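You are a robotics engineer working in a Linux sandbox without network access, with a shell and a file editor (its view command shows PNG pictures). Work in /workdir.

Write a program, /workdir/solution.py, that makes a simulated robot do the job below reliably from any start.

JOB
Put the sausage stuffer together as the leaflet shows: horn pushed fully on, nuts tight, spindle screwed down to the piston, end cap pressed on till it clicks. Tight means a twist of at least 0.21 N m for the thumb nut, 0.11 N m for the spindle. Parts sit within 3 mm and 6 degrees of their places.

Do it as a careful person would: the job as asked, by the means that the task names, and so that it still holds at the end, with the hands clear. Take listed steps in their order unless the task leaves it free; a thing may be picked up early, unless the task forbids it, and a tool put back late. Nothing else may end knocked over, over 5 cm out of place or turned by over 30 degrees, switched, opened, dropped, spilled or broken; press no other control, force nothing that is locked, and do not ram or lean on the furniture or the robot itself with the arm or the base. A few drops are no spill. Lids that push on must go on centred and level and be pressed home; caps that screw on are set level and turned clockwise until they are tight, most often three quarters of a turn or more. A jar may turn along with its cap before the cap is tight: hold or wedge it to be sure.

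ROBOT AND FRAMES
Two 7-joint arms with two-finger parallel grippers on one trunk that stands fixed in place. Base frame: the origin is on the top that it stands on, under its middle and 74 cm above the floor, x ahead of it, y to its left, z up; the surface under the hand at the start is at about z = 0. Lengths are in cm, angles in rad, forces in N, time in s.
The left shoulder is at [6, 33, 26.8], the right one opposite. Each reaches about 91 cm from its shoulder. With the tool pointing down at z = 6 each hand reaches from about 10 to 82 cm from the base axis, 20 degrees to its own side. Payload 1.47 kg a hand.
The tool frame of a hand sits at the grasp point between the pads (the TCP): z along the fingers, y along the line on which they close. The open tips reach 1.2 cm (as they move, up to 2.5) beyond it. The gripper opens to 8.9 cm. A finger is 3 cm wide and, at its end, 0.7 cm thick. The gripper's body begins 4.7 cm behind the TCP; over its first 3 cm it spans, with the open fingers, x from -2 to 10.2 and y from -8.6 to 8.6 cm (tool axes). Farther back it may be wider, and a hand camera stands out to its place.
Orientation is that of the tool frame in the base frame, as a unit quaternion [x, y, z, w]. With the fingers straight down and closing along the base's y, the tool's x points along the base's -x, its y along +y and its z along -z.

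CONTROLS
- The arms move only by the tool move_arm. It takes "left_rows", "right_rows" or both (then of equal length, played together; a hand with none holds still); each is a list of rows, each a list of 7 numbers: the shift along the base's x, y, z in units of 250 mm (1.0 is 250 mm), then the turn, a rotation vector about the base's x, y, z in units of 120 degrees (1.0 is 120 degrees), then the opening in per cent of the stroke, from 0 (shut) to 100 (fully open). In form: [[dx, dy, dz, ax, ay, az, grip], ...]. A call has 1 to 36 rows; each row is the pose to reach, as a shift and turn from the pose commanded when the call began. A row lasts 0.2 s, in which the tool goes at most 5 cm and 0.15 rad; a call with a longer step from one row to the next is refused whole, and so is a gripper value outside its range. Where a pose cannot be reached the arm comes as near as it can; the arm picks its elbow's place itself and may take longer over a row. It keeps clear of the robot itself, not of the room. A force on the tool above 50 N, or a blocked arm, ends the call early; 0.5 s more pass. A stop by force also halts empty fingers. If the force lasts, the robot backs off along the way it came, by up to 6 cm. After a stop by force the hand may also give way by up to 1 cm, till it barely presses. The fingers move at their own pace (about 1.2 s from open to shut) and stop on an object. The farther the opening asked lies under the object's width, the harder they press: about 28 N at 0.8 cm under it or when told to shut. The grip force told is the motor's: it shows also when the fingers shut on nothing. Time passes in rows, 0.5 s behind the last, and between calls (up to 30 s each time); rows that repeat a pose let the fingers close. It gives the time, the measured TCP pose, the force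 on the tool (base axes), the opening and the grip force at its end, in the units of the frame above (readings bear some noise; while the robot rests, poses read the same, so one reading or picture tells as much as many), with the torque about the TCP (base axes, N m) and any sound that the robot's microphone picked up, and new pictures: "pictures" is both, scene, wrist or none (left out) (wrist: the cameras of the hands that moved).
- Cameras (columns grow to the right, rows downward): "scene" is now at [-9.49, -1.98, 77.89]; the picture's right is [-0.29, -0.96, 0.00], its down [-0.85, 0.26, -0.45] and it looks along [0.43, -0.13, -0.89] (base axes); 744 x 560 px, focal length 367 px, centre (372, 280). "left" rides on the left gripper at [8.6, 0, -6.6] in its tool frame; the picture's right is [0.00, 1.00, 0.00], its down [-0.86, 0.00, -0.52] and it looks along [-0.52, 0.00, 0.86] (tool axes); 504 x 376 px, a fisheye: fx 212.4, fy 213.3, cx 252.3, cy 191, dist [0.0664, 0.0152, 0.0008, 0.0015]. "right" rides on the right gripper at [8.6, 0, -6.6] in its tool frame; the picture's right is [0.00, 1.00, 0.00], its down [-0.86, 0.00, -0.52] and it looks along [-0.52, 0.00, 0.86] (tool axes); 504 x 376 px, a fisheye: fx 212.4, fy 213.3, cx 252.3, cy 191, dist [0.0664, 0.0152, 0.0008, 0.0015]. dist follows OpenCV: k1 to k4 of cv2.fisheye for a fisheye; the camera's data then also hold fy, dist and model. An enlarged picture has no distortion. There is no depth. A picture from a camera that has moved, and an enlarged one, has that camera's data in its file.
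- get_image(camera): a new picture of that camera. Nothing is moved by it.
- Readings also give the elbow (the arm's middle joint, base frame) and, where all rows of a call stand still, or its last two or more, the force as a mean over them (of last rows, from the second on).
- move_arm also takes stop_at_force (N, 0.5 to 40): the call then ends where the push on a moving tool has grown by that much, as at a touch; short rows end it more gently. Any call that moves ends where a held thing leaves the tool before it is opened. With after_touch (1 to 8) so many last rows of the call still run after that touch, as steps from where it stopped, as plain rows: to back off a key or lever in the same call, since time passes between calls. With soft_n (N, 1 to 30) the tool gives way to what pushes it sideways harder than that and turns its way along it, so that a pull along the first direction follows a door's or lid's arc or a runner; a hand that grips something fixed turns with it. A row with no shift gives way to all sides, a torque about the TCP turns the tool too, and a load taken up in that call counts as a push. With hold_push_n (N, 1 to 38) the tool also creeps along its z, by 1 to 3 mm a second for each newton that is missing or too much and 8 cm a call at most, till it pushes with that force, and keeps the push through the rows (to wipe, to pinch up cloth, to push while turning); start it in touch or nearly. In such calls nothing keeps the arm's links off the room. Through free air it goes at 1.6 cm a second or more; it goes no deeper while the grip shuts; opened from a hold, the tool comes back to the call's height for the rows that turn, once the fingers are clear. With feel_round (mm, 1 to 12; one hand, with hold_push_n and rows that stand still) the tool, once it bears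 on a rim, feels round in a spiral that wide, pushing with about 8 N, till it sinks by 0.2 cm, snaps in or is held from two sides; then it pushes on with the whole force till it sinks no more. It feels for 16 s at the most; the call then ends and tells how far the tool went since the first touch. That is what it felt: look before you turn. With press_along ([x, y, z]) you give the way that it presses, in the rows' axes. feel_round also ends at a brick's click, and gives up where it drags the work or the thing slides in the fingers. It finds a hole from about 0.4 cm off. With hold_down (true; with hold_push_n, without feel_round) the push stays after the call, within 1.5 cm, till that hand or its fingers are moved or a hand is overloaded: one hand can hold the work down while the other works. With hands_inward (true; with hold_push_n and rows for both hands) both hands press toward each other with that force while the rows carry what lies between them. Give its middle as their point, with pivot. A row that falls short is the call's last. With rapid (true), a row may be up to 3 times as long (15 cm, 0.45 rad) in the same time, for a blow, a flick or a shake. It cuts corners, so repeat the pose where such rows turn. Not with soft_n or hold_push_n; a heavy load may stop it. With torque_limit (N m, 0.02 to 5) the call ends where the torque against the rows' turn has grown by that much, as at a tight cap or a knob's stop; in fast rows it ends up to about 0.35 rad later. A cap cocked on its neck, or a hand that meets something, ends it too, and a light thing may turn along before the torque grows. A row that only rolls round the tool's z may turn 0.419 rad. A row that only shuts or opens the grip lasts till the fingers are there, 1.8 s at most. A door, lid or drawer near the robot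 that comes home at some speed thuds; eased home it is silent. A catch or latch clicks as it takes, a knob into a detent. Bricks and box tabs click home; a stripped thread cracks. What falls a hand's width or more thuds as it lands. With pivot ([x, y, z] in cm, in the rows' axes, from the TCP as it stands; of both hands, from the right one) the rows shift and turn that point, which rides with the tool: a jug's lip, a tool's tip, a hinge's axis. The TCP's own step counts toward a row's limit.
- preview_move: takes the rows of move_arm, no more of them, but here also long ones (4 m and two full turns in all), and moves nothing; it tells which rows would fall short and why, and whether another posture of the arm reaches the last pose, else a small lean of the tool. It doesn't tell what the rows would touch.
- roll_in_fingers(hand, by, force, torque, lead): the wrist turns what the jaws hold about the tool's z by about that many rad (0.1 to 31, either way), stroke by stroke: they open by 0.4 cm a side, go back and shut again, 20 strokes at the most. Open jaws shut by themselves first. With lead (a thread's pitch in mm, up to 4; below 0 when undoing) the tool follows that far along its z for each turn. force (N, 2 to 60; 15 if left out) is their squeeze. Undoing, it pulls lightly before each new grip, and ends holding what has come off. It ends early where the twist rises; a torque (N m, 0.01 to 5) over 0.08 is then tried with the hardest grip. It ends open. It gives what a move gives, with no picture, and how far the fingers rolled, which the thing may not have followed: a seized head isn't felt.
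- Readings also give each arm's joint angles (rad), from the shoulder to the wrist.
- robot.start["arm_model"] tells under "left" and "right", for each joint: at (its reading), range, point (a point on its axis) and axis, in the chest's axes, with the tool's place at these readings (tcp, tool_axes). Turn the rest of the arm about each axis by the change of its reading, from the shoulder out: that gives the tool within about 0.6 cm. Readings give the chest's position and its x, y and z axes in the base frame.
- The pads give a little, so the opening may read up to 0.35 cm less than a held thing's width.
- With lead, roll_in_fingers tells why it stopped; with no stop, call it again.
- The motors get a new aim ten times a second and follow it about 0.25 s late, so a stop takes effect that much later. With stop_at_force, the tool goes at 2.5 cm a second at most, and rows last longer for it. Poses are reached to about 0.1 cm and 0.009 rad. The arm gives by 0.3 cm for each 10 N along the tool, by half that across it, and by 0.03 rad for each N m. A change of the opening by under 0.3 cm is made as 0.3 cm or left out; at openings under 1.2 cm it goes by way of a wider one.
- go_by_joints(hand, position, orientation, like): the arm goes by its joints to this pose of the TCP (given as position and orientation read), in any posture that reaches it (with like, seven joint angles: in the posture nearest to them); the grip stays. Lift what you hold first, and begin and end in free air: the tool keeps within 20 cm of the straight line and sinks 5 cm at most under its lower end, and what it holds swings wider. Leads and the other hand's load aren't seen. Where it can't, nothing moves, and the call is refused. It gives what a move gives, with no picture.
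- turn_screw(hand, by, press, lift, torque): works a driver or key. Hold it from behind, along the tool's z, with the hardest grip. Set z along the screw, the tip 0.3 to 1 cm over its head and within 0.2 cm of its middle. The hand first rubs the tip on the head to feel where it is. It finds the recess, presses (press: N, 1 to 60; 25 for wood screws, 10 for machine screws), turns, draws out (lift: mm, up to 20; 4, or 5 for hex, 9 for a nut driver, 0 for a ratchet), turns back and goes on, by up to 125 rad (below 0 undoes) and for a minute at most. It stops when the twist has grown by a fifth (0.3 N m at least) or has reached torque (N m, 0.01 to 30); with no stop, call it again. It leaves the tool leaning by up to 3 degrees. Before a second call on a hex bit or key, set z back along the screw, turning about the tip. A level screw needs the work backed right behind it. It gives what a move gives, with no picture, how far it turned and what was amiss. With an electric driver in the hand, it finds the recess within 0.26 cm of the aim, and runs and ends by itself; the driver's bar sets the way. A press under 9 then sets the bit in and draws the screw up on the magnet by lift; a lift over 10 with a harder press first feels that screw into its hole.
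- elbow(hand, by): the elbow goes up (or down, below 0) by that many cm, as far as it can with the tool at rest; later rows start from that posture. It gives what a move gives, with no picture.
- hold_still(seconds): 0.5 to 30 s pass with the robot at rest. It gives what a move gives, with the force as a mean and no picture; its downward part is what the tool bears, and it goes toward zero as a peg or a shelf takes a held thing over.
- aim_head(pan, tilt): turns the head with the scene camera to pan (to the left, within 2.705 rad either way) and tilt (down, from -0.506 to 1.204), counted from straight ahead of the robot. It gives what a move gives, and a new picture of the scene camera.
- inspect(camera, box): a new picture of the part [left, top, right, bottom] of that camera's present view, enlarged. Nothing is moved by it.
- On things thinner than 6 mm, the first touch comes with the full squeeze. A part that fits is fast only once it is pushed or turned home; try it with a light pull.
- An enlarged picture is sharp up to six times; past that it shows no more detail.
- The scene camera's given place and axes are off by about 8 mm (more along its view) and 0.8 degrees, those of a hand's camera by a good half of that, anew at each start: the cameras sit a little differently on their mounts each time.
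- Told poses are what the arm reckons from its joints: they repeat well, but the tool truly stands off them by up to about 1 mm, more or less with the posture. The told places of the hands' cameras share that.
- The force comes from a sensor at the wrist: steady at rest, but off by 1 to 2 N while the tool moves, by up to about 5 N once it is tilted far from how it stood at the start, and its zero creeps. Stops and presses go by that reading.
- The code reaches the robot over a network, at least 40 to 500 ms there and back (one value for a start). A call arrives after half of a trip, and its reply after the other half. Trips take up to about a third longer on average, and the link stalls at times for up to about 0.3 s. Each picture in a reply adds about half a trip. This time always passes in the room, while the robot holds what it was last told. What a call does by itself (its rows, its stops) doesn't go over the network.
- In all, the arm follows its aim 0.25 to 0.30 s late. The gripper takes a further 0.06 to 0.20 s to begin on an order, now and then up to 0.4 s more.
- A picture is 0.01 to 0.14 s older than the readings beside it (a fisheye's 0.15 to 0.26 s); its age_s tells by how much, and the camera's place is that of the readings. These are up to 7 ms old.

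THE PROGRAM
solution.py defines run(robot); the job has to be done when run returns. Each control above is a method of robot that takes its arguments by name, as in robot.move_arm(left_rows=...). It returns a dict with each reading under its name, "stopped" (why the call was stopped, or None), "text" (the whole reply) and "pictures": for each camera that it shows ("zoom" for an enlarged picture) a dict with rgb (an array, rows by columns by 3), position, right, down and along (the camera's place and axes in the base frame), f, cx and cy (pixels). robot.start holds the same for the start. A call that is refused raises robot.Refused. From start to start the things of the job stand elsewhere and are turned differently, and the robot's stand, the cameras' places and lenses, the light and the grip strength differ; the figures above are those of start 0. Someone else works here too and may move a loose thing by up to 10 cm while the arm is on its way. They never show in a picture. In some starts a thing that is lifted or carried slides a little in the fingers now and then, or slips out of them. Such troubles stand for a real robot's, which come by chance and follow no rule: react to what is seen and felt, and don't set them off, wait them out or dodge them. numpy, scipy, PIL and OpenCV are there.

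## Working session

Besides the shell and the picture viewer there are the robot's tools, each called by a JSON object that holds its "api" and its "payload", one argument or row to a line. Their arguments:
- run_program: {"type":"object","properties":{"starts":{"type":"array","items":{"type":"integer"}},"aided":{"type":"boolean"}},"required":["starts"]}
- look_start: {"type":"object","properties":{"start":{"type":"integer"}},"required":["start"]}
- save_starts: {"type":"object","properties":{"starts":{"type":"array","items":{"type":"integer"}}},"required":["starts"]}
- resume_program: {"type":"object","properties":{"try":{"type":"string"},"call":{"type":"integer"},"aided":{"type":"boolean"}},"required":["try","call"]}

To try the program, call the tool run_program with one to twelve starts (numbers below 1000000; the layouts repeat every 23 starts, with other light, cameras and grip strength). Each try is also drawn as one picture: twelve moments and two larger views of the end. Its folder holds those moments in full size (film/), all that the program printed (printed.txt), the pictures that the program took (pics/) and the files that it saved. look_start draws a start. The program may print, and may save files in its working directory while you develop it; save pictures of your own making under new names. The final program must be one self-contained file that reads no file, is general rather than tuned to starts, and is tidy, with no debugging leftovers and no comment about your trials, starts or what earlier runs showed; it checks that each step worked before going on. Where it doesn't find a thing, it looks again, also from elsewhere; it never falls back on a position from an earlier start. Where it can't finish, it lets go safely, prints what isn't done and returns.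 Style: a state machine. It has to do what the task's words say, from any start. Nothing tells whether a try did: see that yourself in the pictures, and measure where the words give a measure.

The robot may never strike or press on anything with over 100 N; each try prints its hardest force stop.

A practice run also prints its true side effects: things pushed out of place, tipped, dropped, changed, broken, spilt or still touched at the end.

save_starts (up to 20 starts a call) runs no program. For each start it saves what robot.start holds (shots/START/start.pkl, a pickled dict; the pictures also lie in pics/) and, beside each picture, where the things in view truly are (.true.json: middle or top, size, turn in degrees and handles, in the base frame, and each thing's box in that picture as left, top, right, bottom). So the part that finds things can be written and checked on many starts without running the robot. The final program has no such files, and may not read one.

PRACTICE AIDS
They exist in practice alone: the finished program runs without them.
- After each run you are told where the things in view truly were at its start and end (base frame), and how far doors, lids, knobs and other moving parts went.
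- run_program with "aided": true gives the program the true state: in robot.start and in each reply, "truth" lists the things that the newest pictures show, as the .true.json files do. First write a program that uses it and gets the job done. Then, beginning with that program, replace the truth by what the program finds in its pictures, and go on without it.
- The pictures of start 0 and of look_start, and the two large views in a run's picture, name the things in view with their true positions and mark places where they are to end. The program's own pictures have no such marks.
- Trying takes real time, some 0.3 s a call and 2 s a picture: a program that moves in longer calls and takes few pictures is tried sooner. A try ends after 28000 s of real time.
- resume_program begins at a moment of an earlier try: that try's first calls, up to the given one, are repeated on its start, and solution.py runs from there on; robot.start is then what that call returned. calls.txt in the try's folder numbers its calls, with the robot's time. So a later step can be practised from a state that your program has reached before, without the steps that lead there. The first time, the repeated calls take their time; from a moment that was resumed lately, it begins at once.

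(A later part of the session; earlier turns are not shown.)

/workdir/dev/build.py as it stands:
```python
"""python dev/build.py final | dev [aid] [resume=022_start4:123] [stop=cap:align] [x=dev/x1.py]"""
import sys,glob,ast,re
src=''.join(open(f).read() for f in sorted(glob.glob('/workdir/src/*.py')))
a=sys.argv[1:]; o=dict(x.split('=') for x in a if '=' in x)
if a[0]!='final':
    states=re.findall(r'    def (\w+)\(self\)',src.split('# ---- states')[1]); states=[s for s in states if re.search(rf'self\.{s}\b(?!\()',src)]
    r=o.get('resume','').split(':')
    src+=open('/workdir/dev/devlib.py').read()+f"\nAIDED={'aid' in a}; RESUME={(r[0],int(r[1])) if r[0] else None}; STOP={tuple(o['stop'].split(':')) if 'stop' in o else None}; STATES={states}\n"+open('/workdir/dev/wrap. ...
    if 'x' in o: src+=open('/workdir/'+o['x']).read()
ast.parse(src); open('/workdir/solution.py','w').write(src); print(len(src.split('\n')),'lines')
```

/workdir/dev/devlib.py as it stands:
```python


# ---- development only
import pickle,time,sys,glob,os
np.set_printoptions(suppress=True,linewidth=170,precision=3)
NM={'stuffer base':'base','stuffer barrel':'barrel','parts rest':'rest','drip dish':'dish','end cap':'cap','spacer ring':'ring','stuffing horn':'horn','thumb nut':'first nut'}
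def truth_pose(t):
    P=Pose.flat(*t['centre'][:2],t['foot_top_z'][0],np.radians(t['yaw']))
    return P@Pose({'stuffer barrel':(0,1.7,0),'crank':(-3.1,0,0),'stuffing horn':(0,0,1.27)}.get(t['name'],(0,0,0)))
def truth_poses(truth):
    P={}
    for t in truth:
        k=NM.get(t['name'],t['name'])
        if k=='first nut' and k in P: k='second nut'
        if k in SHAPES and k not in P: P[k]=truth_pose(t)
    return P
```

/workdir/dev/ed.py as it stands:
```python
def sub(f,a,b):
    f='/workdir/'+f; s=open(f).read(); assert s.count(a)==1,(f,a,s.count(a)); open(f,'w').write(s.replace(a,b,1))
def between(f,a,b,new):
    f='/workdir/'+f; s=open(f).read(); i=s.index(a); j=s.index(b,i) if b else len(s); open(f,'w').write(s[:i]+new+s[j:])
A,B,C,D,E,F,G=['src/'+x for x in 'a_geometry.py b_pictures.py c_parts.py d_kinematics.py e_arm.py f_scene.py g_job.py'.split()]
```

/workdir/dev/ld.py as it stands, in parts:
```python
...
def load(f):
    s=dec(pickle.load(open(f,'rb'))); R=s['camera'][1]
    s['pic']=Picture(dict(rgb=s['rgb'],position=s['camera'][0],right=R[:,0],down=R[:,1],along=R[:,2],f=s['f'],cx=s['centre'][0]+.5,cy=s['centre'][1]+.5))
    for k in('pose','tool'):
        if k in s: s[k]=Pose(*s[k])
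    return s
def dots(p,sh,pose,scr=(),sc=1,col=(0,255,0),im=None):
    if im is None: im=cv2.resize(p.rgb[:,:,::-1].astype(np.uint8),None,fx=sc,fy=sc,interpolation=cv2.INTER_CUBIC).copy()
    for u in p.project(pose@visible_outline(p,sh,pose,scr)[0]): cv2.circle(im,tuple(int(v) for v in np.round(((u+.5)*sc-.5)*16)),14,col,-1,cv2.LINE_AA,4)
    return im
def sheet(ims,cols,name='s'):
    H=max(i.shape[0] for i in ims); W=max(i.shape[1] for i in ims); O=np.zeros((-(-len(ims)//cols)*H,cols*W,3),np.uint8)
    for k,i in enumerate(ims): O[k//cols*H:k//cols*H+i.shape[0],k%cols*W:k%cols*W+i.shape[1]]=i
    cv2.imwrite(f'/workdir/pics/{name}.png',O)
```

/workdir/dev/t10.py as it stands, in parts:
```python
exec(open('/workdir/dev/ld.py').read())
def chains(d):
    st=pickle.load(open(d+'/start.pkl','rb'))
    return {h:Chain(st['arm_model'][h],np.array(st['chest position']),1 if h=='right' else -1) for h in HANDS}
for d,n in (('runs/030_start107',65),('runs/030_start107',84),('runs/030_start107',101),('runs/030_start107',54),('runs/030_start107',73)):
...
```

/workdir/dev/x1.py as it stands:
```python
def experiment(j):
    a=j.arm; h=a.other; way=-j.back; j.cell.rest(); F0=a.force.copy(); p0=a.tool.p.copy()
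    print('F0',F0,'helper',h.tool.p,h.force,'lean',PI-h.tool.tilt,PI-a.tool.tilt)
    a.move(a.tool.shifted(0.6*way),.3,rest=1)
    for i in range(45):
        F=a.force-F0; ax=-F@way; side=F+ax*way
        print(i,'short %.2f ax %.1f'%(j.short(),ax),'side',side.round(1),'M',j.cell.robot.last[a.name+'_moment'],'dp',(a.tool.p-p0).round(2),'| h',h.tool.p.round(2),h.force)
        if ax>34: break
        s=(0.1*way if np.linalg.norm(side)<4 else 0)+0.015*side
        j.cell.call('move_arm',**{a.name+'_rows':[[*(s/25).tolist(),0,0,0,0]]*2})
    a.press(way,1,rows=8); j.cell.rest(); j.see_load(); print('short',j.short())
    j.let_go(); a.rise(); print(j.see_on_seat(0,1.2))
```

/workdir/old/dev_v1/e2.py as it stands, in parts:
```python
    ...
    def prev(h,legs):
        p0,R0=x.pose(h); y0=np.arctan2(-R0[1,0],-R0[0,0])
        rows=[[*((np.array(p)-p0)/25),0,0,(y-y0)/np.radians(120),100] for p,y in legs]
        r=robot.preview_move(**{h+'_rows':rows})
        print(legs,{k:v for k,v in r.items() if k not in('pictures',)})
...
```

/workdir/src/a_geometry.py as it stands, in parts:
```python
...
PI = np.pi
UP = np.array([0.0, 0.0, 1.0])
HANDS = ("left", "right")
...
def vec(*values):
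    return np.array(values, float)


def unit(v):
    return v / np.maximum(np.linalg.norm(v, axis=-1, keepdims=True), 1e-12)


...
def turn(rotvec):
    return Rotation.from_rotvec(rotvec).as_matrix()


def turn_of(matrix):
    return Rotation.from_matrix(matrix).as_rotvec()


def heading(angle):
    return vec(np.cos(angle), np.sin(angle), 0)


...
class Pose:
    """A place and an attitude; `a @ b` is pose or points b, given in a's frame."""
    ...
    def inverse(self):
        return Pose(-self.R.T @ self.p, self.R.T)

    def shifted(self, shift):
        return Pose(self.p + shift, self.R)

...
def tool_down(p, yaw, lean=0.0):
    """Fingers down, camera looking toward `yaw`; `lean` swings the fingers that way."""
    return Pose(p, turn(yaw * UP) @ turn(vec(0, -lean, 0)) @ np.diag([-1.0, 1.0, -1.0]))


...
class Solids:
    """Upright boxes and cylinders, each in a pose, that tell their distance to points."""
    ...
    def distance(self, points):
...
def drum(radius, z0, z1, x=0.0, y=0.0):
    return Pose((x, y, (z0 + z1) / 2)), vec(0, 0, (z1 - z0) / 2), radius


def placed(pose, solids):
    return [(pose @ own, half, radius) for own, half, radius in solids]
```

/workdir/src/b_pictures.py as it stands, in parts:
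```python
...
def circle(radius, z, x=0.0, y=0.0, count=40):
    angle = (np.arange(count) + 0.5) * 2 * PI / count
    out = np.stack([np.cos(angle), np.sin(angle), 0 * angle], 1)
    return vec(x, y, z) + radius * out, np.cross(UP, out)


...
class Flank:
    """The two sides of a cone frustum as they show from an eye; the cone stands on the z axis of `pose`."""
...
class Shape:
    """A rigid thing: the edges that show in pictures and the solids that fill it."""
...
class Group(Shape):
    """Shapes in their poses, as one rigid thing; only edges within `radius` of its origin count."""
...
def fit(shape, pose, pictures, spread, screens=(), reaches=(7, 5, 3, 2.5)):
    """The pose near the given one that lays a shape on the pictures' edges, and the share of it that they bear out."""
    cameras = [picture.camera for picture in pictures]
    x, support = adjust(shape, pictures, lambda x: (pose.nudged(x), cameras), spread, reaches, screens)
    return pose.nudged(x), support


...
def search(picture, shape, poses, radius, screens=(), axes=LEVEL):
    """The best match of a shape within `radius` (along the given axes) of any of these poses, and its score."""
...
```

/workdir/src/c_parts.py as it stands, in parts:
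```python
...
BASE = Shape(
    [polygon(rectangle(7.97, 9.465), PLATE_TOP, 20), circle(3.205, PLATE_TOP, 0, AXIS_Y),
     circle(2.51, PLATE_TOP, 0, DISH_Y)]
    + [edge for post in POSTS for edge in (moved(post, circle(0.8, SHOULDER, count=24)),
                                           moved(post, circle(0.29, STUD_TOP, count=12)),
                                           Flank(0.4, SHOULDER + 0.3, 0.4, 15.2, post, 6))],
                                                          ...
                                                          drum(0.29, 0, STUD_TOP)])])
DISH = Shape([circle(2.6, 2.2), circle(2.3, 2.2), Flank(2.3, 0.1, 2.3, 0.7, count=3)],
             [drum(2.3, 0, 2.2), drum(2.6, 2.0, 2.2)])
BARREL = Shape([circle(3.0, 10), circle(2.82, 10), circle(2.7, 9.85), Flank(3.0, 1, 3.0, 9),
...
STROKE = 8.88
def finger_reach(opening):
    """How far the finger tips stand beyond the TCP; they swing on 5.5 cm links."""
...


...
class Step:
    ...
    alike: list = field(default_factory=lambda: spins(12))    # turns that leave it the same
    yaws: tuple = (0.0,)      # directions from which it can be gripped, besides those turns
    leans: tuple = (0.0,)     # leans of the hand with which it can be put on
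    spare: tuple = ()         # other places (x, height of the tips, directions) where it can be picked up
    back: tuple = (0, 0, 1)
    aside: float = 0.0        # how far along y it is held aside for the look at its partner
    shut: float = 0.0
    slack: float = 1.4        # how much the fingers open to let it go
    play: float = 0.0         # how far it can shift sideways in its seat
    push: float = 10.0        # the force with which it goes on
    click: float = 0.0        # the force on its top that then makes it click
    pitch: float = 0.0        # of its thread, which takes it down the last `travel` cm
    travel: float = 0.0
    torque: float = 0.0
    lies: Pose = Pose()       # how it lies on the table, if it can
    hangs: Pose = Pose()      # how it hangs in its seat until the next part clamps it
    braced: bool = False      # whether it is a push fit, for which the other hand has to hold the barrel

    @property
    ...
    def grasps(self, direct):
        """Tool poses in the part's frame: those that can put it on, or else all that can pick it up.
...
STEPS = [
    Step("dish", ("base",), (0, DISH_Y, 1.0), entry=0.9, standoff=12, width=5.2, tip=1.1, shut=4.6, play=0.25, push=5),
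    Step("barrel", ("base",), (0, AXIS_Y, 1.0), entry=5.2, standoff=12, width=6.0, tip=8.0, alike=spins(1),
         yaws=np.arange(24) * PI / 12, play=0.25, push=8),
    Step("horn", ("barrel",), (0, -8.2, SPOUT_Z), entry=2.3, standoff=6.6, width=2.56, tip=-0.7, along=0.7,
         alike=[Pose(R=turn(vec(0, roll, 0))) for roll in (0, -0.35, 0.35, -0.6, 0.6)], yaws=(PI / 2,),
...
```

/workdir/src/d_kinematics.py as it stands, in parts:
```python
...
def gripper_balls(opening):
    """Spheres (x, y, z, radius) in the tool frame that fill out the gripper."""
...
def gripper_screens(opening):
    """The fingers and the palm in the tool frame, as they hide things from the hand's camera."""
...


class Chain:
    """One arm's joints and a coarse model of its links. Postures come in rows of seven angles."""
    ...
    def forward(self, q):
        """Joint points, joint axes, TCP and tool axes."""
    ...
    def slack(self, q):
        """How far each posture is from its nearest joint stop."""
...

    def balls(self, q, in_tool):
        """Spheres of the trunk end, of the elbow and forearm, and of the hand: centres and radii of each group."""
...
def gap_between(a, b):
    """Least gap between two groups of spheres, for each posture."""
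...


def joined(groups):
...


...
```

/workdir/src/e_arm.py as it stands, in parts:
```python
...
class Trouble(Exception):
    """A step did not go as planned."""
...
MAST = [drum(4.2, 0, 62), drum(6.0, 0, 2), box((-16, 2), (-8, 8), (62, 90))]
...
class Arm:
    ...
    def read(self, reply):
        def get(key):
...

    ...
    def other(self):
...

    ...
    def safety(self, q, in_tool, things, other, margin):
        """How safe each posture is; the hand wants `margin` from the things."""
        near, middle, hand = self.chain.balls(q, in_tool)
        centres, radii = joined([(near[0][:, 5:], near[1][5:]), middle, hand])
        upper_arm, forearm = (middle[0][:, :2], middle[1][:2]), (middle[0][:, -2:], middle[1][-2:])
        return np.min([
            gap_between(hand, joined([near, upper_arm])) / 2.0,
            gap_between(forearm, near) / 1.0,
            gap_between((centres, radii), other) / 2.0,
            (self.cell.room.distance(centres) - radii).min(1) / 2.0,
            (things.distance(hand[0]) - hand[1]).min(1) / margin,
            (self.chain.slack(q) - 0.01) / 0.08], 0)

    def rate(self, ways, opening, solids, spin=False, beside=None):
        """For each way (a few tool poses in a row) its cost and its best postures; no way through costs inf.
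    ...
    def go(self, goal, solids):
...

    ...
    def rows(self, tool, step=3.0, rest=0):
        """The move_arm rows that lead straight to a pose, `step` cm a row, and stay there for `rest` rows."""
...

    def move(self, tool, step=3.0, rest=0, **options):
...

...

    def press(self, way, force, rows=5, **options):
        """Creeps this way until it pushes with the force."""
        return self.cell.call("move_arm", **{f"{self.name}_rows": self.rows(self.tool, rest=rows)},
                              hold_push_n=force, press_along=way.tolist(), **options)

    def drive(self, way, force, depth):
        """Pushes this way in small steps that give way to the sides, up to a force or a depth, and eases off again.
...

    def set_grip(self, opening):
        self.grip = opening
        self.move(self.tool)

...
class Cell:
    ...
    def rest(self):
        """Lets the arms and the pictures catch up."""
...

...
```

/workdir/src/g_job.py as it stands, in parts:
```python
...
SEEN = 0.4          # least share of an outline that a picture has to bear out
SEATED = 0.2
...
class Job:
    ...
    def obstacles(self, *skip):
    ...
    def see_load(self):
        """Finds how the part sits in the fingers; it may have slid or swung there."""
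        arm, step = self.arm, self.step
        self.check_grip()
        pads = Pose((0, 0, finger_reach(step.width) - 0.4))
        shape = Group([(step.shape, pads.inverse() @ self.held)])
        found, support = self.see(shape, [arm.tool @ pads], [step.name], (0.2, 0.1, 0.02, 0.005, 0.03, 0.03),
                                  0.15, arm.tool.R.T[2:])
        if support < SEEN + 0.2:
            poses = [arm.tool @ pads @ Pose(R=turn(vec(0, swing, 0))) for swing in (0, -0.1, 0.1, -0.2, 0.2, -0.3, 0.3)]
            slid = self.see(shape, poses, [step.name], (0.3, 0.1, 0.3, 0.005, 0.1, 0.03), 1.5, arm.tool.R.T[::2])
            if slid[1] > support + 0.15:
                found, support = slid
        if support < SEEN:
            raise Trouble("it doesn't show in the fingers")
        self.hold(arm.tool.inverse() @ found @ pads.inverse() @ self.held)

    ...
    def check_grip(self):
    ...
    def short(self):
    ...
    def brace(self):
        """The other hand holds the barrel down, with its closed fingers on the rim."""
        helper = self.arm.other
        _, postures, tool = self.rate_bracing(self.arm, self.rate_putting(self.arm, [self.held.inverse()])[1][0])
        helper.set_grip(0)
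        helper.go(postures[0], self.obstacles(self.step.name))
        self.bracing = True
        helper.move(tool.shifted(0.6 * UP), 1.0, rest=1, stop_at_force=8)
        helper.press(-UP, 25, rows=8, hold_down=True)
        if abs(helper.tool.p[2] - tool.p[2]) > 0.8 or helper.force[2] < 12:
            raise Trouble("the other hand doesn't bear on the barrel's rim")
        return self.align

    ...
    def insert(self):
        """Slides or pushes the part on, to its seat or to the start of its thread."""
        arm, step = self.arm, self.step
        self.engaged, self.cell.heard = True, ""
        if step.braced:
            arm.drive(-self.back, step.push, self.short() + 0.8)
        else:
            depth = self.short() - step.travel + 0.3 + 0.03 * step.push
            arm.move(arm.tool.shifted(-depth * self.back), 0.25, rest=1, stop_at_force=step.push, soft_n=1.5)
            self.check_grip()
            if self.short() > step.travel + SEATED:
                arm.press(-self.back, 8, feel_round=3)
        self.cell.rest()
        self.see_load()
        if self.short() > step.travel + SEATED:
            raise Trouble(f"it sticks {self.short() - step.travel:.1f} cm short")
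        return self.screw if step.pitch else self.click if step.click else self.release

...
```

View /workdir/pics/s.png

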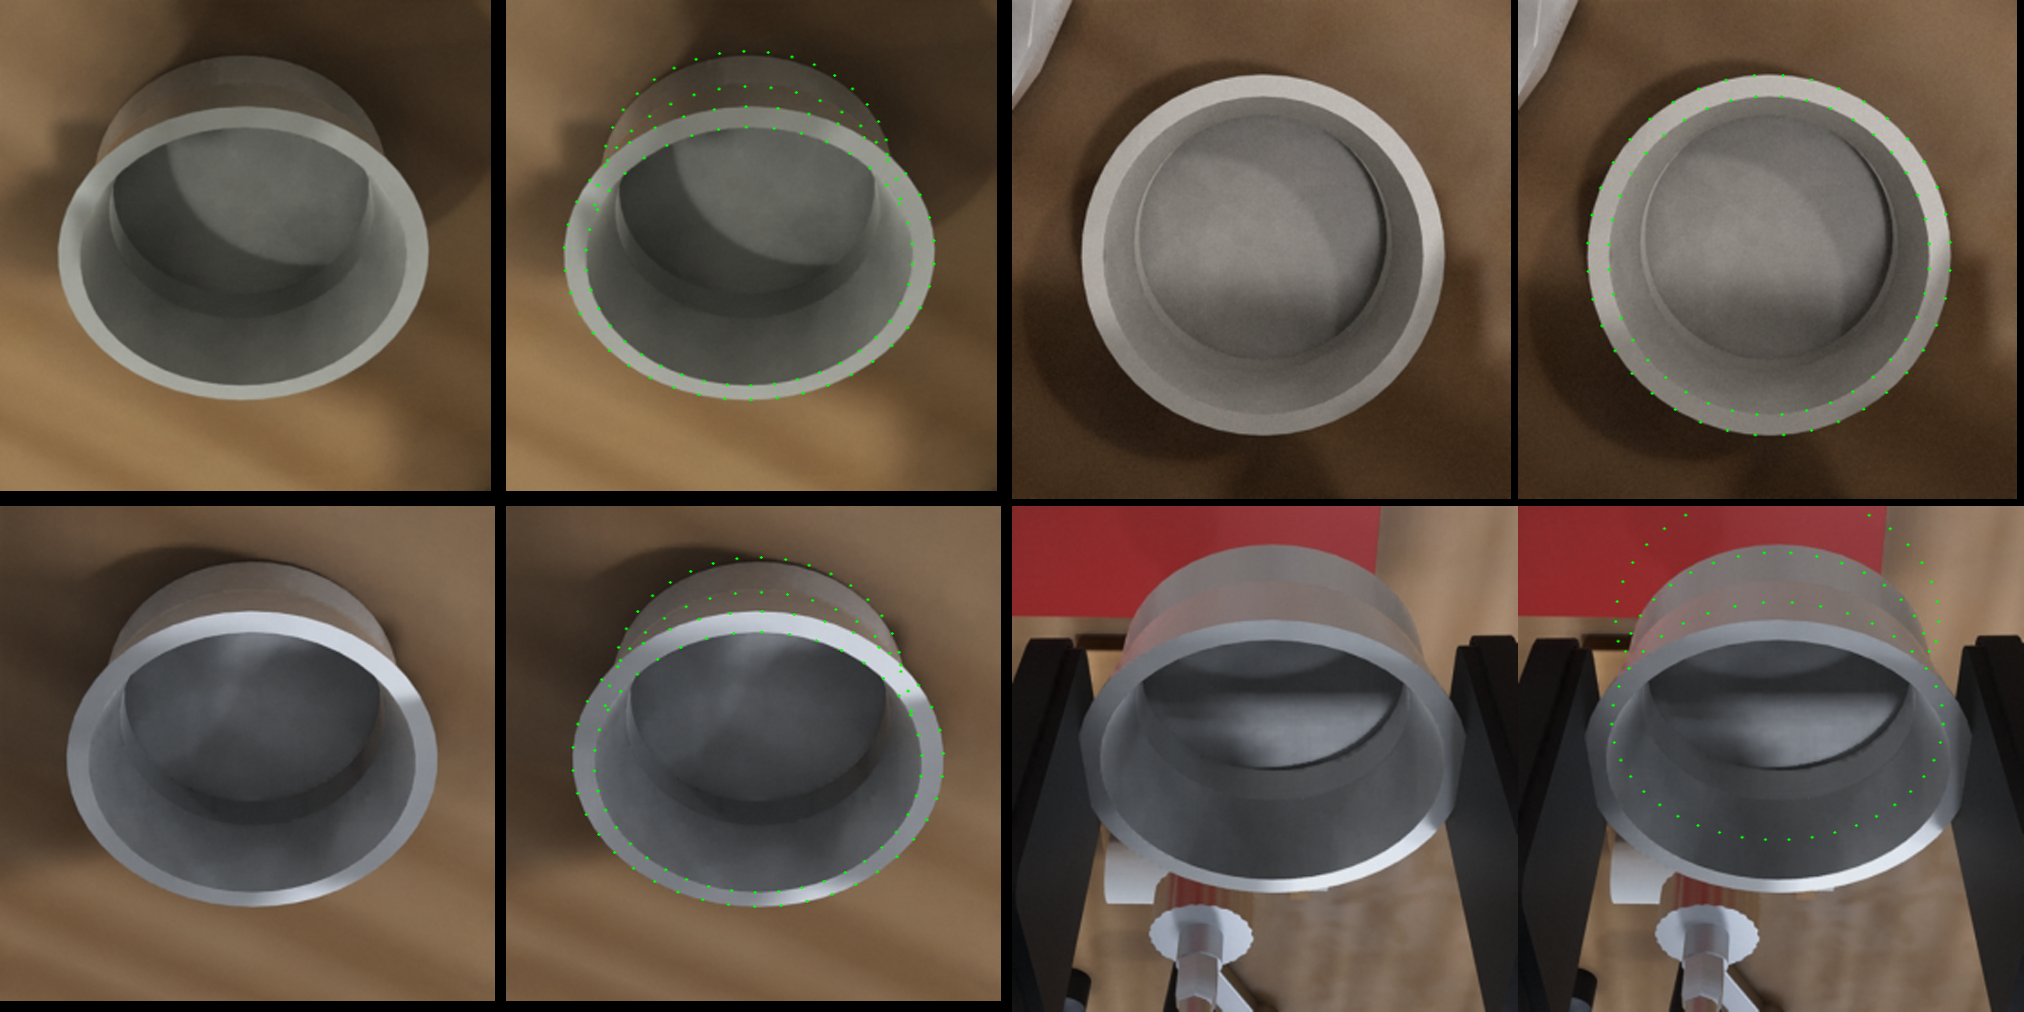

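```bash
cd /workdir && cat > dev/x3.py <<'EOF'

def experiment(j):
    r=j.cell.robot; out=[]; rng=np.random.default_rng(1); arm=j.cell.arms['left']
    arm.go(arm.rate([[tool_down((30,5,16),0.)]],STROKE,[])[1][0][0],j.obstacles())
    for k in range(420):
        c=[vec(6,33,0),vec(0,0,0),vec(6,-33,0)][k%3]; a=np.arctan2(5-c[1],30-c[0])+rng.uniform(-.6,.6)
        goal=tool_down(c+heading(a)*rng.uniform(4,8)+UP*rng.uniform(3,18),rng.uniform(-2.6,2.6),rng.choice([0,0,.2,-.2,.35,-.35,.5,-.5]))
        mid=Pose(c+heading(a)*26+UP*goal.p[2],goal.R); rows=[]
        for P in [Pose(arm.tool.p+(mid.p-arm.tool.p)*s,turn(s*turn_of(mid.R@arm.tool.R.T))@arm.tool.R) for s in np.linspace(0,1,7)[1:]]+[Pose(mid.p+(goal.p-mid.p)*s,goal.R) for s in np.linspace(0,1,31)[1:]]:
            rows.append([*((P.p-arm.tool.p)/25),*(turn_of(P.R@arm.tool.R.T)/(2*PI/3)),arm.opening/STROKE*100])
        try: x=r.preview_move(left_rows=np.array(rows).tolist()); out.append((rows,{k:v for k,v in x.items() if k!='pictures'}))
        except r.Refused as e: out.append((rows,str(e)))
    pickle.dump(dict(out=out,q=arm.q,tool=(arm.tool.p,arm.tool.R),opening=arm.opening,qr=arm.other.q),open('prev.pkl','wb'))
    print(out[0][1])
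EOF
python dev/build.py dev aid resume=030_start107:43 x=dev/x3.py
```

```text
1718 lines
```

{"api": "resume_program", "payload": {
  "try": "030_start107",
  "call": 43,
  "aided": true
}}

```text
start 107: the program ran to its end; ended at 84 s after 425 calls; force stops 0; side effects: none; picture: runs/031_start107/film.png
truly, at the start (base frame, cm): stuffer base middle [32.0, -16.3, 7.9], turned -59.0 degrees; drip dish middle [6.6, -22.2, 1.1], turned 30.0 degrees; stuffer barrel middle [12.0, -10.9, 5.0], turned -173.0 degrees; stuffing horn middle [21.5, 15.2, 2.7], turned -101.0 degrees; piston middle [28.9, -33.3, 2.1], turned 20.0 degrees; crossbar middle [42.3, -38.4, 0.6], turned -103.0 degrees; spacer ring middle [34.0, 16.7, 0.4], turned 41.0 degrees; crank middle [35.7, 6.0, 2.2], turned -162.0 degrees; thumb nut middle [14.6, -20.9, 0.7], turned -173.0 degrees; thumb nut middle [31.9, -43.4, 0.7], turned 101.0 degrees; spindle middle [20.2, 8.8, 6.6], turned -101.0 degrees; end cap middle [40.5, 12.6, 0.9], turned -34.0 degrees; parts rest middle [20.9, 12.3, 1.6], turned -101.0 degrees; leaflet middle [61.0, -10.1, 13.3], turned -90.0 degrees
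truly, at the end (base frame, cm): stuffer base middle [32.0, -16.3, 7.9], turned -59.0 degrees; drip dish middle [6.6, -22.2, 1.1], turned 30.0 degrees; stuffer barrel middle [12.0, -10.9, 5.0], turned -173.0 degrees; stuffing horn middle [21.5, 15.2, 2.7], turned -101.0 degrees; piston middle [28.9, -33.3, 2.1], turned 20.0 degrees; crossbar middle [42.3, -38.4, 0.6], turned -103.0 degrees; spacer ring middle [34.0, 16.7, 0.4], turned 41.0 degrees; crank middle [35.7, 6.0, 2.2], turned -162.0 degrees; thumb nut middle [14.6, -20.9, 0.7], turned -173.0 degrees; thumb nut middle [31.9, -43.4, 0.7], turned 101.0 degrees; spindle middle [20.2, 8.8, 6.6], turned -101.0 degrees; end cap middle [40.5, 12.6, 0.9], turned -34.0 degrees; parts rest middle [20.9, 12.3, 1.6], turned -101.0 degrees; leaflet middle [61.0, -10.1, 13.3], turned -90.0 degrees
{'stopped': None, 'text': 'left hand would fall short: row 22, 23, 24, 25, 26, 27, 28, 29, 30, 31, 32, 33, 34, 35, 36 (row 22: joint 2, 4 at its end (1 is at the shoulder); short by 0.5 cm and 0.0 rad; no clear posture reaches the last pose from here)', 'left hand would fall short': 'row 22, 23, 24, 25, 26, 27, 28, 29, 30, 31, 32, 33, 34, 35, 36 (row 22: joint 2, 4 at its end (1 is at the shoulder); short by 0.5 cm and 0.0 rad; no clear posture reaches the last pose from here)', 'truth': [{'name': 'stuffer base', 'centre': [32.0, -16.3, 7.9], 'size': [16.0, 19.0, 15.8], 'yaw': -59.0, 'tilt': 0, 'foot_top_z': [0.0, 15.8]}, {'name': 'drip dish', 'centre': [6.6, -22.2, 1.1], 'size': [5.2, 5.2, 2.2], 'yaw': 30.0, 'tilt': 0, 'foot_top_z': [0.0, 2.2]}, {'name': 'stuffer barrel', 'centre': [12.0, -10.9, 5.0], 'size': [6.0, 9.4, 10.0], 'yaw': -173.0, 'tilt': 0, 'foot_top_z': [0.0, 10.0]}, {'name': 'stuffing horn', 'centre': [21.5, 15.2,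 2.7], 'size': [2.5, 2.5, 8.2], 'yaw': -101.0, 'tilt': 90, 'foot_top_z': [1.4, 3.9]}, {'name': 'piston', 'centre': [28.9, -33.3, 2.1], 'size': [5.3, 5.3, 4.2], 'yaw': 20.0, 'tilt': 0, 'foot_top_z': [0.0, 4.2]}, {'name': 'crossbar', 'centre': [42.3, -38.4, 0.6], 'size': [15.0, 3.2, 1.2], 'yaw': -103.0, 'tilt': 0, 'foot_top_z': [0.0, 1.2]}, {'name': 'spacer ring', 'centre': [34.0, 16.7, 0.4], 'size': [2.6, 2.6, 0.8], 'yaw': 41.0, 'tilt': 0, 'foot_top_z': [0.0, 0.8]}, {'name': 'crank', 'centre': [35.7, 6.0, 2.2], 'size': [8.9, 2.3, 4.4], 'yaw': -162.0, 'tilt': 0, 'foot_top_z': [0.0, 4.4]}, {'name': 'thumb nut', 'centre': [14.6, -20.9, 0.7], 'size': [3.0, 3.0, 1.4], 'yaw': -173.0, 'tilt': 0, 'foot_top_z': [0.0, 1.4]}, {'name': 'thumb nut', 'centre': [31.9, -43.4, 0.7], 'size': [3.0, 3.0, 1.4], 'yaw': 101.0, 'tilt': 0, 'foot_top_z': [0.0, 1.4]}, {'name': 'spindle', 'centre': [20.2, 8.8, 6.6], 'size': [2.8, 2.8, 11.6], 'yaw': -101.0, 'tilt': 0, 'foot_top_z': [0.8, 12.4]}, {'name': 'end cap', 'centre': [40.5, 12.6, 0.9], 'size': [2.2, 2.2, 1.7], 'yaw': -34.0, 'tilt': 0, 'foot_top_z': [0.0, 1.7]}, {'name': 'parts rest', 'centre': [20.9, 12.3, 1.6], 'size': [12.0, 10.0, 3.2], 'yaw': -101.0, 'tilt': 0, 'foot_top_z': [0.0, 3.2]}, {'name': 'leaflet', 'centre': [61.0, -10.1, 13.3], 'size': [42.0, 19.3, 26.5], 'yaw': -90.0, 'tilt': 0, 'foot_top_z': [0.0, 26.5]}]}
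```

```bash
cd /workdir && cat > dev/t12.py <<'EOF'
exec(open('/workdir/dev/ld.py').read()); import re
d='runs/031_start107'; st=pickle.load(open(d+'/start.pkl','rb')); D=pickle.load(open(d+'/prev.pkl','rb'))
CH={h:Chain(st['arm_model'][h],np.array(st['chest position']),1 if h=='right' else -1) for h in HANDS}; ch=CH['left']
other=joined(CH['right'].balls(D['qr'][None],gripper_balls(STROKE))); P=Pose(*D['tool']); res={}
for k,(rows,x) in enumerate(D['out']):
    if isinstance(x,str): continue
    m=re.search(r'\(row (\d+): ([^;]*);',x['text'])
    if not m: res.setdefault('ok',[]).append(k); continue
    n,why=int(m[1]),m[2]
    if n<8: continue
    q=D['q'].copy(); qs=[]; prev=np.zeros(7)
    for r in np.array(rows[:n]):
        for s in np.linspace(0,1,9 if len(qs)<6 else 2)[1:]:
            rr=prev+(r-prev)*s; p=P.p+25*rr[:3]; R=turn(rr[3:6]*2*PI/3)@P.R
            for _ in range(4):
                pts,ax,at,has=[a[0] for a in ch.forward(q[None])]
                q+=np.linalg.pinv(np.c_[np.cross(ax,at-pts),ax].T)@np.r_[p-at,turn_of(R@has.T)]
        qs.append(q.copy()); prev=r
    qs=np.array(qs[-2:-1]); near,mid,hand=ch.balls(qs,gripper_balls(D['opening'])); al=joined([(near[0][:,5:],near[1][5:]),mid,hand])
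    g=dict(own=gap_between(hand,joined([near,(mid[0][:,:2],mid[1][:2])]))[0],other=gap_between(al,other)[0],mast=(Solids(MAST).distance(al[0])-al[1]).min(),slack=ch.slack(qs)[0])
    res.setdefault((k%3,re.sub(r'\d','',why)[:60]),[]).append([g['own'],g['mast'],g['other'],g['slack']])
for k,v in res.items():
    v=np.array(v)
    if k=='ok': print('ok',len(v)); continue
    print(k,len(v)); c=v[v[:,3]>0.02][:,k[0]]
    if len(c): print('    gap at last good row:',np.sort(c).round(1))
EOF
python dev/t12.py
```

```text
(0, 'joint ,  at its end ( is at the shoulder)') 28
(1, "the arm would meet the robot's body") 77
    gap at last good row: [-5.3 -5.1 -5.  -5.  -4.9 -4.9 -4.9 -4.8 -4.8 -4.5 -4.5 -4.4 -4.4 -4.3 -4.2 -4.1 -4.1 -4.1 -4.1 -4.1 -4.1 -4.  -4.  -4.  -3.9 -3.8 -3.8 -3.7 -3.6 -3.6 -3.6 -3.5 -3.5
 -3.5 -3.3 -3.3 -3.1 -3.1 -3.1 -3.  -3.  -2.9 -2.9 -2.8 -2.8 -2.7 -2.7 -2.7 -2.5 -2.5 -2.2 -2.1 -2.1 -1.7 -1.6 -1.5 -1.3 -1.3 -1.1 -1.1 -1.1 -1.  -0.9 -0.9 -0.6 -0.5
 -0.4 -0.3  0.6  0.8]
(0, 'joint  at its end ( is at the shoulder)') 11
(2, 'the arm would meet the other arm') 54
    gap at last good row: [-1.  -0.9 -0.6 -0.5 -0.4 -0.2 -0.1  0.   0.1  0.4  0.4  0.5  0.5  0.5  0.5  0.5  0.6  0.6  0.6  0.6  0.6  0.7  0.8  0.9  0.9  0.9  1.   1.2  1.2  1.2  1.3  1.3  1.4
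  1.4  1.5  1.5  1.5  1.6  1.6  1.6  1.6  1.7  1.7  1.7  1.7  2.   2.   2.   2.6]
(0, "the arm would meet the robot's body") 74
    gap at last good row: [0.4 0.6 0.7 0.9 1.  1.1 1.1 1.2 1.2 1.3 1.3 1.5 1.5 1.6 1.6 1.6 1.6 1.7 1.7 1.8 1.9 1.9 1.9 2.  2.1 2.1 2.2 2.5]
ok 28
(2, "the arm would meet the robot's body") 16
    gap at last good row: [0.8 0.9 1.  1.  1.2 1.3 1.4 1.4 1.5 1.6 1.6 1.7 1.7 1.8 2.2 2.3]
(2, 'joint ,  at its end ( is at the shoulder)') 3
(0, 'joint , ,  at its end ( is at the shoulder)') 2
(1, 'joint  at its end ( is at the shoulder)') 1
(2, 'joint  at its end ( is at the shoulder)') 3
(1, 'joint ,  at its end ( is at the shoulder)') 1
```

```bash
cd /workdir && sed -n 36,70p runs/030_start105/log.txt | cut -c1-220; ls runs/030_start105/film; tail -8 runs/030_start105/calls.txt; for s in 101 102 103 104 109 110 111; do grep -A1 "horn brace" runs/030_start$s/log.txt | cut -c1-160; done
```

```text
   #113 move_arm right stop_at_force=8 ->  [  7.73 -19.89  13.66] F [-0.2, 0.8, 0.2] M [-0.1, -0.03, 0.02] open 8.02 0.1
   #114 see_lying sup 0.74 d [-0.02 -0.01  0.  ] [ 0.   0.  -0.1] at [  7.41 -21.83   0.  ] 154.2
   #115 move_arm right stop_at_force=8 ->  [  7.48 -21.52  10.54] F [-0.3, 0.6, 0.2] M [-0.07, -0.04, 0.03] open 8.02 0.1
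#117 t=186 real=166 barrel set_down right
   #121 see_load sup 0.66 d [-0.07 -0.01  0.05] [-0.   0.2 -0.1] at [34.48 21.62 22.07] -29.7
   #123 move_arm right stop_at_force=3 ->  row 11 (right hand): force [33.69 22.16 10.49] F [1.1, 1.3, -2.5] M [-0.14, 0.14, -0.11] open 6.0 27.3
#125 t=200 real=183 barrel approach right
   #129 see_lying sup 0.66 d [-0.07  0.03  0.  ] [0.  0.  0.1] at [34.07 22.03  0.  ] -134.9
#129 t=205 real=189 barrel take right
   #130 move_arm right stop_at_force=8 ->  [33.97 21.99 13.54] F [0.3, 0.2, -0.1] M [-0.04, 0.06, 0.0] open 8.06 0.1
   #131 see_lying sup 0.71 d [ 0.02 -0.01  0.  ] [0.  0.  0.1] at [34.05 22.02  0.  ] -134.7
   #132 move_arm right stop_at_force=8 ->  [34.08 22.01 10.06] F [0.3, 0.5, 0.0] M [-0.06, 0.05, 0.0] open 8.06 0.0
#134 t=220 real=201 barrel carry right
#137 t=226 real=208 barrel align right
   #140 see_load sup 0.82 d [-0.04  0.02  0.02] [ 0.   0.3 -0.1] at [ 34.83 -12.05  21.41] 81.6
   #141 see_seat sup 0.75 d [ 0.03 -0.03 -0.01] [ 0.   0.  -0.1] at [ 34.73 -12.03   6.19] -92.3
#142 t=232 real=215 barrel insert right
   #143 move_arm right stop_at_force=8 soft_n=1.5 ->  row 26 (right hand): force [ 34.69 -11.91  11.11] F [0.0, 0.3, -2.6] M [-0.06, 0.06, 0.0] open 6.0 27.1
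   #145 see_load sup 0.79 d [0.   0.03 0.02] [ 0.   0.  -0.1] at [ 34.73 -11.9    9.41] -129.9
#145 t=238 real=223 barrel release right
   #148 see_on_seat sup 0.81 d [-0.06  0.06 -0.04] [ 0.   0.  -0.2] at [ 34.79 -11.97   0.95] -92.5
#148 t=242 real=226 horn approach right
   #156 see_lying sup 0.97 d [0.08 0.06 0.  ] [0.  0.  0.2] at [33.31  8.44  2.67] -83.8
#156 t=255 real=235 horn take left
   #157 move_arm left stop_at_force=8 ->  [32.5  10.27  7.75] F [0.5, -1.3, -0.2] M [0.16, 0.04, 0.05] open 4.6 0.1
   #158 see_lying sup 0.87 d [0.02 0.01 0.  ] [0. 0. 0.] at [33.32  8.42  2.67] -83.8
   #159 move_arm left stop_at_force=8 ->  [33.87  9.23  4.79] F [0.6, -1.2, -0.2] M [0.14, 0.08, 0.03] open 4.6 0.1
#161 t=268 real=244 horn carry left
#163 t=272 real=249 horn brace left
   #167 move_arm right stop_at_force=8 ->  [ 37.89 -11.85  14.12] F [-0.2, 0.6, 0.1] M [-0.09, -0.03, 0.03] open 0.0 21.1
00_0s.png
01_9s.png
02_31s.png
03_48s.png
04_66s.png
05_90s.png
06_110s.png
07_141s.png
08_168s.png
09_200s.png
10_250s.png
11_284s.png
160 267.9 s move_arm
161 270.3 s go_by_joints
162 272.0 s go_by_joints
163 274.4 s move_arm
164 276.1 s go_by_joints
165 277.7 s go_by_joints
166 281.7 s move_arm
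167 284.2 s move_arm
#110 t=176 real=166 horn brace right
   #114 move_arm left stop_at_force=8 ->  [ 42.74 -11.49  13.81] F [-0.7, 0.7, 1.0] M [-0.09, -0.16, 0.06] open 0.0 20.8
#131 t=181 real=176 horn brace left
   #135 move_arm right stop_at_force=8 ->  [28.51  9.01 13.89] F [0.8, 1.1, 1.0] M [-0.09, 0.04, 0.06] open 0.0 19.6
#113 t=195 real=176 horn brace right
   #117 move_arm left stop_at_force=8 ->  [ 41.19 -11.68  13.82] F [-1.1, 0.9, 1.2] M [-0.05, -0.2, 0.08] open 0.0 15.5
#131 t=203 real=184 horn brace left
   #135 move_arm right stop_at_force=8 ->  [37.96  4.94 13.84] F [-0.8, -0.3, 0.4] M [0.07, -0.13, 0.01] open 0.0 23.0
#112 t=163 real=158 horn brace right
   #116 move_arm left stop_at_force=8 ->  [29.65  1.31 14.12] F [0.2, -0.3, 0.1] M [0.04, 0.02, 0.01] open 0.0 17.1
#134 t=213 real=215 horn brace left
   #138 move_arm right stop_at_force=8 ->  [ 16.5  -16.89  14.06] F [0.4, 0.4, 0.2] M [-0.06, 0.04, -0.02] open 0.0 21.7
#114 t=170 real=161 horn brace left
   #118 move_arm right stop_at_force=8 ->  [38.19 13.22 13.93] F [-0.1, -0.1, 0.3] M [-0.01, -0.06, -0.01] open 0.0 22.0
```

```bash
cd /workdir && cat > /tmp/e.py <<'EOF'
exec(open('/workdir/dev/ed.py').read())
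sub(C,'''DISH = Shape([circle(2.6, 2.2), circle(2.3, 2.2), Flank(2.3, 0.1, 2.3, 0.7, count=3)],
             [drum(2.3, 0, 2.2), drum(2.6, 2.0, 2.2)])''','''DISH = Shape([circle(2.6, 2.2), circle(2.3, 2.2), circle(2.2, 0)], [drum(2.2, 0, 2.2), drum(2.6, 2.0, 2.2)])''')
sub(C,'''    play: float = 0.0         # how far it can shift sideways in its seat
''','''    play: float = 0.0         # how far it can shift sideways in its seat
    wobble: float = 0.005     # how far it can roll between the pads
''')
sub(C,'''width=5.2, tip=1.1, shut=4.6, play=0.25, push=5),''','''width=5.2, tip=1.1, shut=4.6, play=0.3,
         wobble=0.12, push=5),''')
sub(E,'''            gap_between(hand, joined([near, upper_arm])) / 2.0,''','''            (gap_between(hand, joined([near, upper_arm])) - 1.6) / 1.6,''')
sub(E,'''            gap_between((centres, radii), other) / 2.0,''','''            (gap_between((centres, radii), other) - 1.6) / 1.6,''')
between(E,'    def press(self','    def set_grip','''    def drive(self, way, force, depth, stay=False):
        """Pushes this way in small steps that give way to the sides, up to a force or a depth, and eases off again
        unless it is to stay. Gives the force reached."""
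        start, unloaded, asked = self.tool.p, self.force, np.zeros(3)
        for _ in range(80):
            push = (unloaded - self.force) @ way
            aside = self.force - unloaded + push * way
            if push > force or (self.tool.p - start) @ way > depth:
                break
            step = 0.12 * way * (np.linalg.norm(aside) < 4) + 0.015 * aside
            self.move(self.tool.shifted(step), rest=1)
            asked += step
        if not stay:
            self.move(self.tool.shifted(self.tool.p - start - asked), 0.4, rest=1)
        return push

''')
between(G,'        helper.move(tool.shifted(0.6 * UP), 1.0','        return self.align','''        helper.move(tool.shifted(0.6 * UP), 1.0, rest=1, stop_at_force=8)
        to_foot = unit(self.scene.poses["barrel"].p - tool @ vec(0, 0, finger_reach(0)))
        if helper.drive(to_foot, 22, 1.6, stay=True) < 22:
            raise Trouble("the other hand doesn't bear on the barrel's rim")
''')
sub(G,'''"""The other hand holds the barrel down, with its closed fingers on the rim."""''','''"""The other hand holds the barrel down: its closed fingers push from the rim toward the middle of the foot."""''')
between(G,'        if step.braced:\n            arm.drive(-self.back','        return self.screw if step.pitch else self.click','''        if not step.braced:
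            depth = self.short() - step.travel + 0.3 + 0.03 * step.push
            arm.move(arm.tool.shifted(-depth * self.back), 0.25, rest=1, stop_at_force=step.push, soft_n=1.5)
            self.check_grip()
        if self.short() > step.travel + SEATED / 2:
            arm.drive(-self.back, step.push, self.short() - step.travel + 0.8)
        if self.short() > step.entry - 0.3 and not step.braced:
            arm.move(arm.tool, rest=5, hold_push_n=8, press_along=(-self.back).tolist(), feel_round=3)
        self.cell.rest()
        self.see_load()
        if self.short() > step.travel + SEATED + step.play * (not step.braced):
            raise Trouble(f"it sticks {self.short() - step.travel:.1f} cm short")
''')
between(G,'        found, support = self.see(shape, [arm.tool @ pads]','            if slid[1] > support','''        found, support = self.see(shape, [arm.tool @ pads], [step.name], (0.2, 0.1, 0.02, step.wobble, 0.03, 0.03),
                                  0.15, arm.tool.R.T[2:])
        if support < SEEN + 0.2:
            poses = [arm.tool @ pads @ Pose(R=turn(vec(roll, swing, 0)))
                     for swing in (0, -0.1, 0.1, -0.2, 0.2, -0.3, 0.3) for roll in {0, *np.round((-step.wobble, step.wobble), 1)}]
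            slid = self.see(shape, poses, [step.name], (0.3, 0.1, 0.3, step.wobble, 0.1, 0.03), 1.5, arm.tool.R.T[::2])
''')
EOF
python /tmp/e.py && cat > dev/t13.py <<'EOF'
exec(open('/workdir/dev/ld.py').read())
step=STEPS[0]; ims=[]
for f in ['108/p0065','108/p0073','108/p0080','108/p0104','106/p0078','106/p0086','106/p0100','106/p0116','100/p0087','100/p0096','100/p0127','101/p0068']:
    s=load(f'runs/030_start{f}.pkl'); pic=s['pic']; tool=s['tool']; pads=Pose((0,0,finger_reach(step.width)-.4)); held=step.grasps(True)[0].inverse()
    shape=Group([(DISH,pads.inverse()@held)]); scr=placed(tool,gripper_screens(s['opening']))+placed(s['poses']['base'],BASE.solids)
    def see(poses,spread,radius,axes): return max((fit(shape,search(pic,shape,[p],radius,scr,axes)[0],[pic],spread,scr) for p in poses),key=lambda r:r[1])
    t=time.time(); a=see([tool@pads],(.2,.1,.02,.12,.03,.03),.15,tool.R.T[2:])
    b=see([tool@pads@Pose(R=turn(vec(r,w,0))) for w in (0,-.1,.1,-.2,.2,-.3,.3) for r in (0,-.1,.1)],(.3,.1,.3,.12,.1,.03),1.5,tool.R.T[::2])
    for x in a,b: d=(tool@pads).inverse()@x[0]; print(f,round(x[1],2),d.p.round(2),np.degrees(turn_of(d.R)).round(1),end=' | ')
    print(round(time.time()-t,1)); ims.append(dots(pic,shape,b[0],scr))
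sheet(ims,4)
EOF
OMP_NUM_THREADS=1 python dev/t13.py
```

```text
108/p0065 0.71 [-0.11  0.08 -0.14] [-4.1 -0.5  0. ] | 108/p0065 0.71 [-0.09  0.08 -0.17] [-4.1 -0.3  0. ] | 1.3
108/p0073 0.35 [ 0.01  0.07 -0.12] [-0.5 -0.2  0. ] | 108/p0073 0.8 [-0.13  0.09 -0.2 ] [-5.9  0.9 -0. ] | 1.2
108/p0080 0.28 [-0.11  0.12 -0.12] [-4.5 -0.6  0. ] | 108/p0080 0.67 [-0.12  0.12 -0.31] [-9.5  1.1 -0. ] | 1.3
108/p0104 0.26 [-0.1   0.1  -0.12] [-4.4 -0.8  0. ] | 108/p0104 0.59 [-0.06  0.08 -0.36] [-8.8  0.9 -0. ] | 1.3
106/p0078 0.76 [ 0.02 -0.03 -0.05] [-0.2  0.9 -0. ] | 106/p0078 0.75 [-0.   -0.04 -0.03] [-0.2  0.8  0. ] | 1.4
106/p0086 0.37 [-0.17 -0.   -0.13] [ 1.  -0.9 -0. ] | 106/p0086 0.86 [-0.04 -0.09 -0.58] [ 4.2 -6.5  0.1] | 1.1
106/p0100 0.32 [-0.06 -0.02 -0.14] [ 1.3 -0.7 -0. ] | 106/p0100 0.85 [-0.   -0.09 -0.61] [ 4.6 -8.6  0. ] | 1.1
106/p0116 0.4 [-0.13 -0.02 -0.14] [ 0.7 -1.5 -0. ] | 106/p0116 0.88 [-0.08 -0.09 -0.53] [ 3.9 -8.1  0.4] | 1.1
100/p0087 0.76 [-0.   -0.06 -0.05] [4.3 0.1 0. ] | 100/p0087 0.76 [-0.02 -0.06 -0.04] [ 4.3 -0.  -0. ] | 1.4
100/p0096 0.5 [-0.2  -0.04 -0.15] [ 4.8 -2.4 -0.1] | 100/p0096 0.8 [-0.03 -0.1  -0.44] [ 7.1 -3.7  0.2] | 1.1
100/p0127 0.29 [-0.11 -0.03 -0.13] [ 0.5 -1.6 -0. ] | 100/p0127 0.66 [-0.07 -0.11 -0.45] [ 8.  -0.6  0. ] | 1.1
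101/p0068 0.88 [-0.13 -0.04 -0.15] [-0.8 -1.8  0. ] | 101/p0068 0.86 [-0.08 -0.03 -0.19] [-0.7 -1.5 -0. ] | 1.1
```

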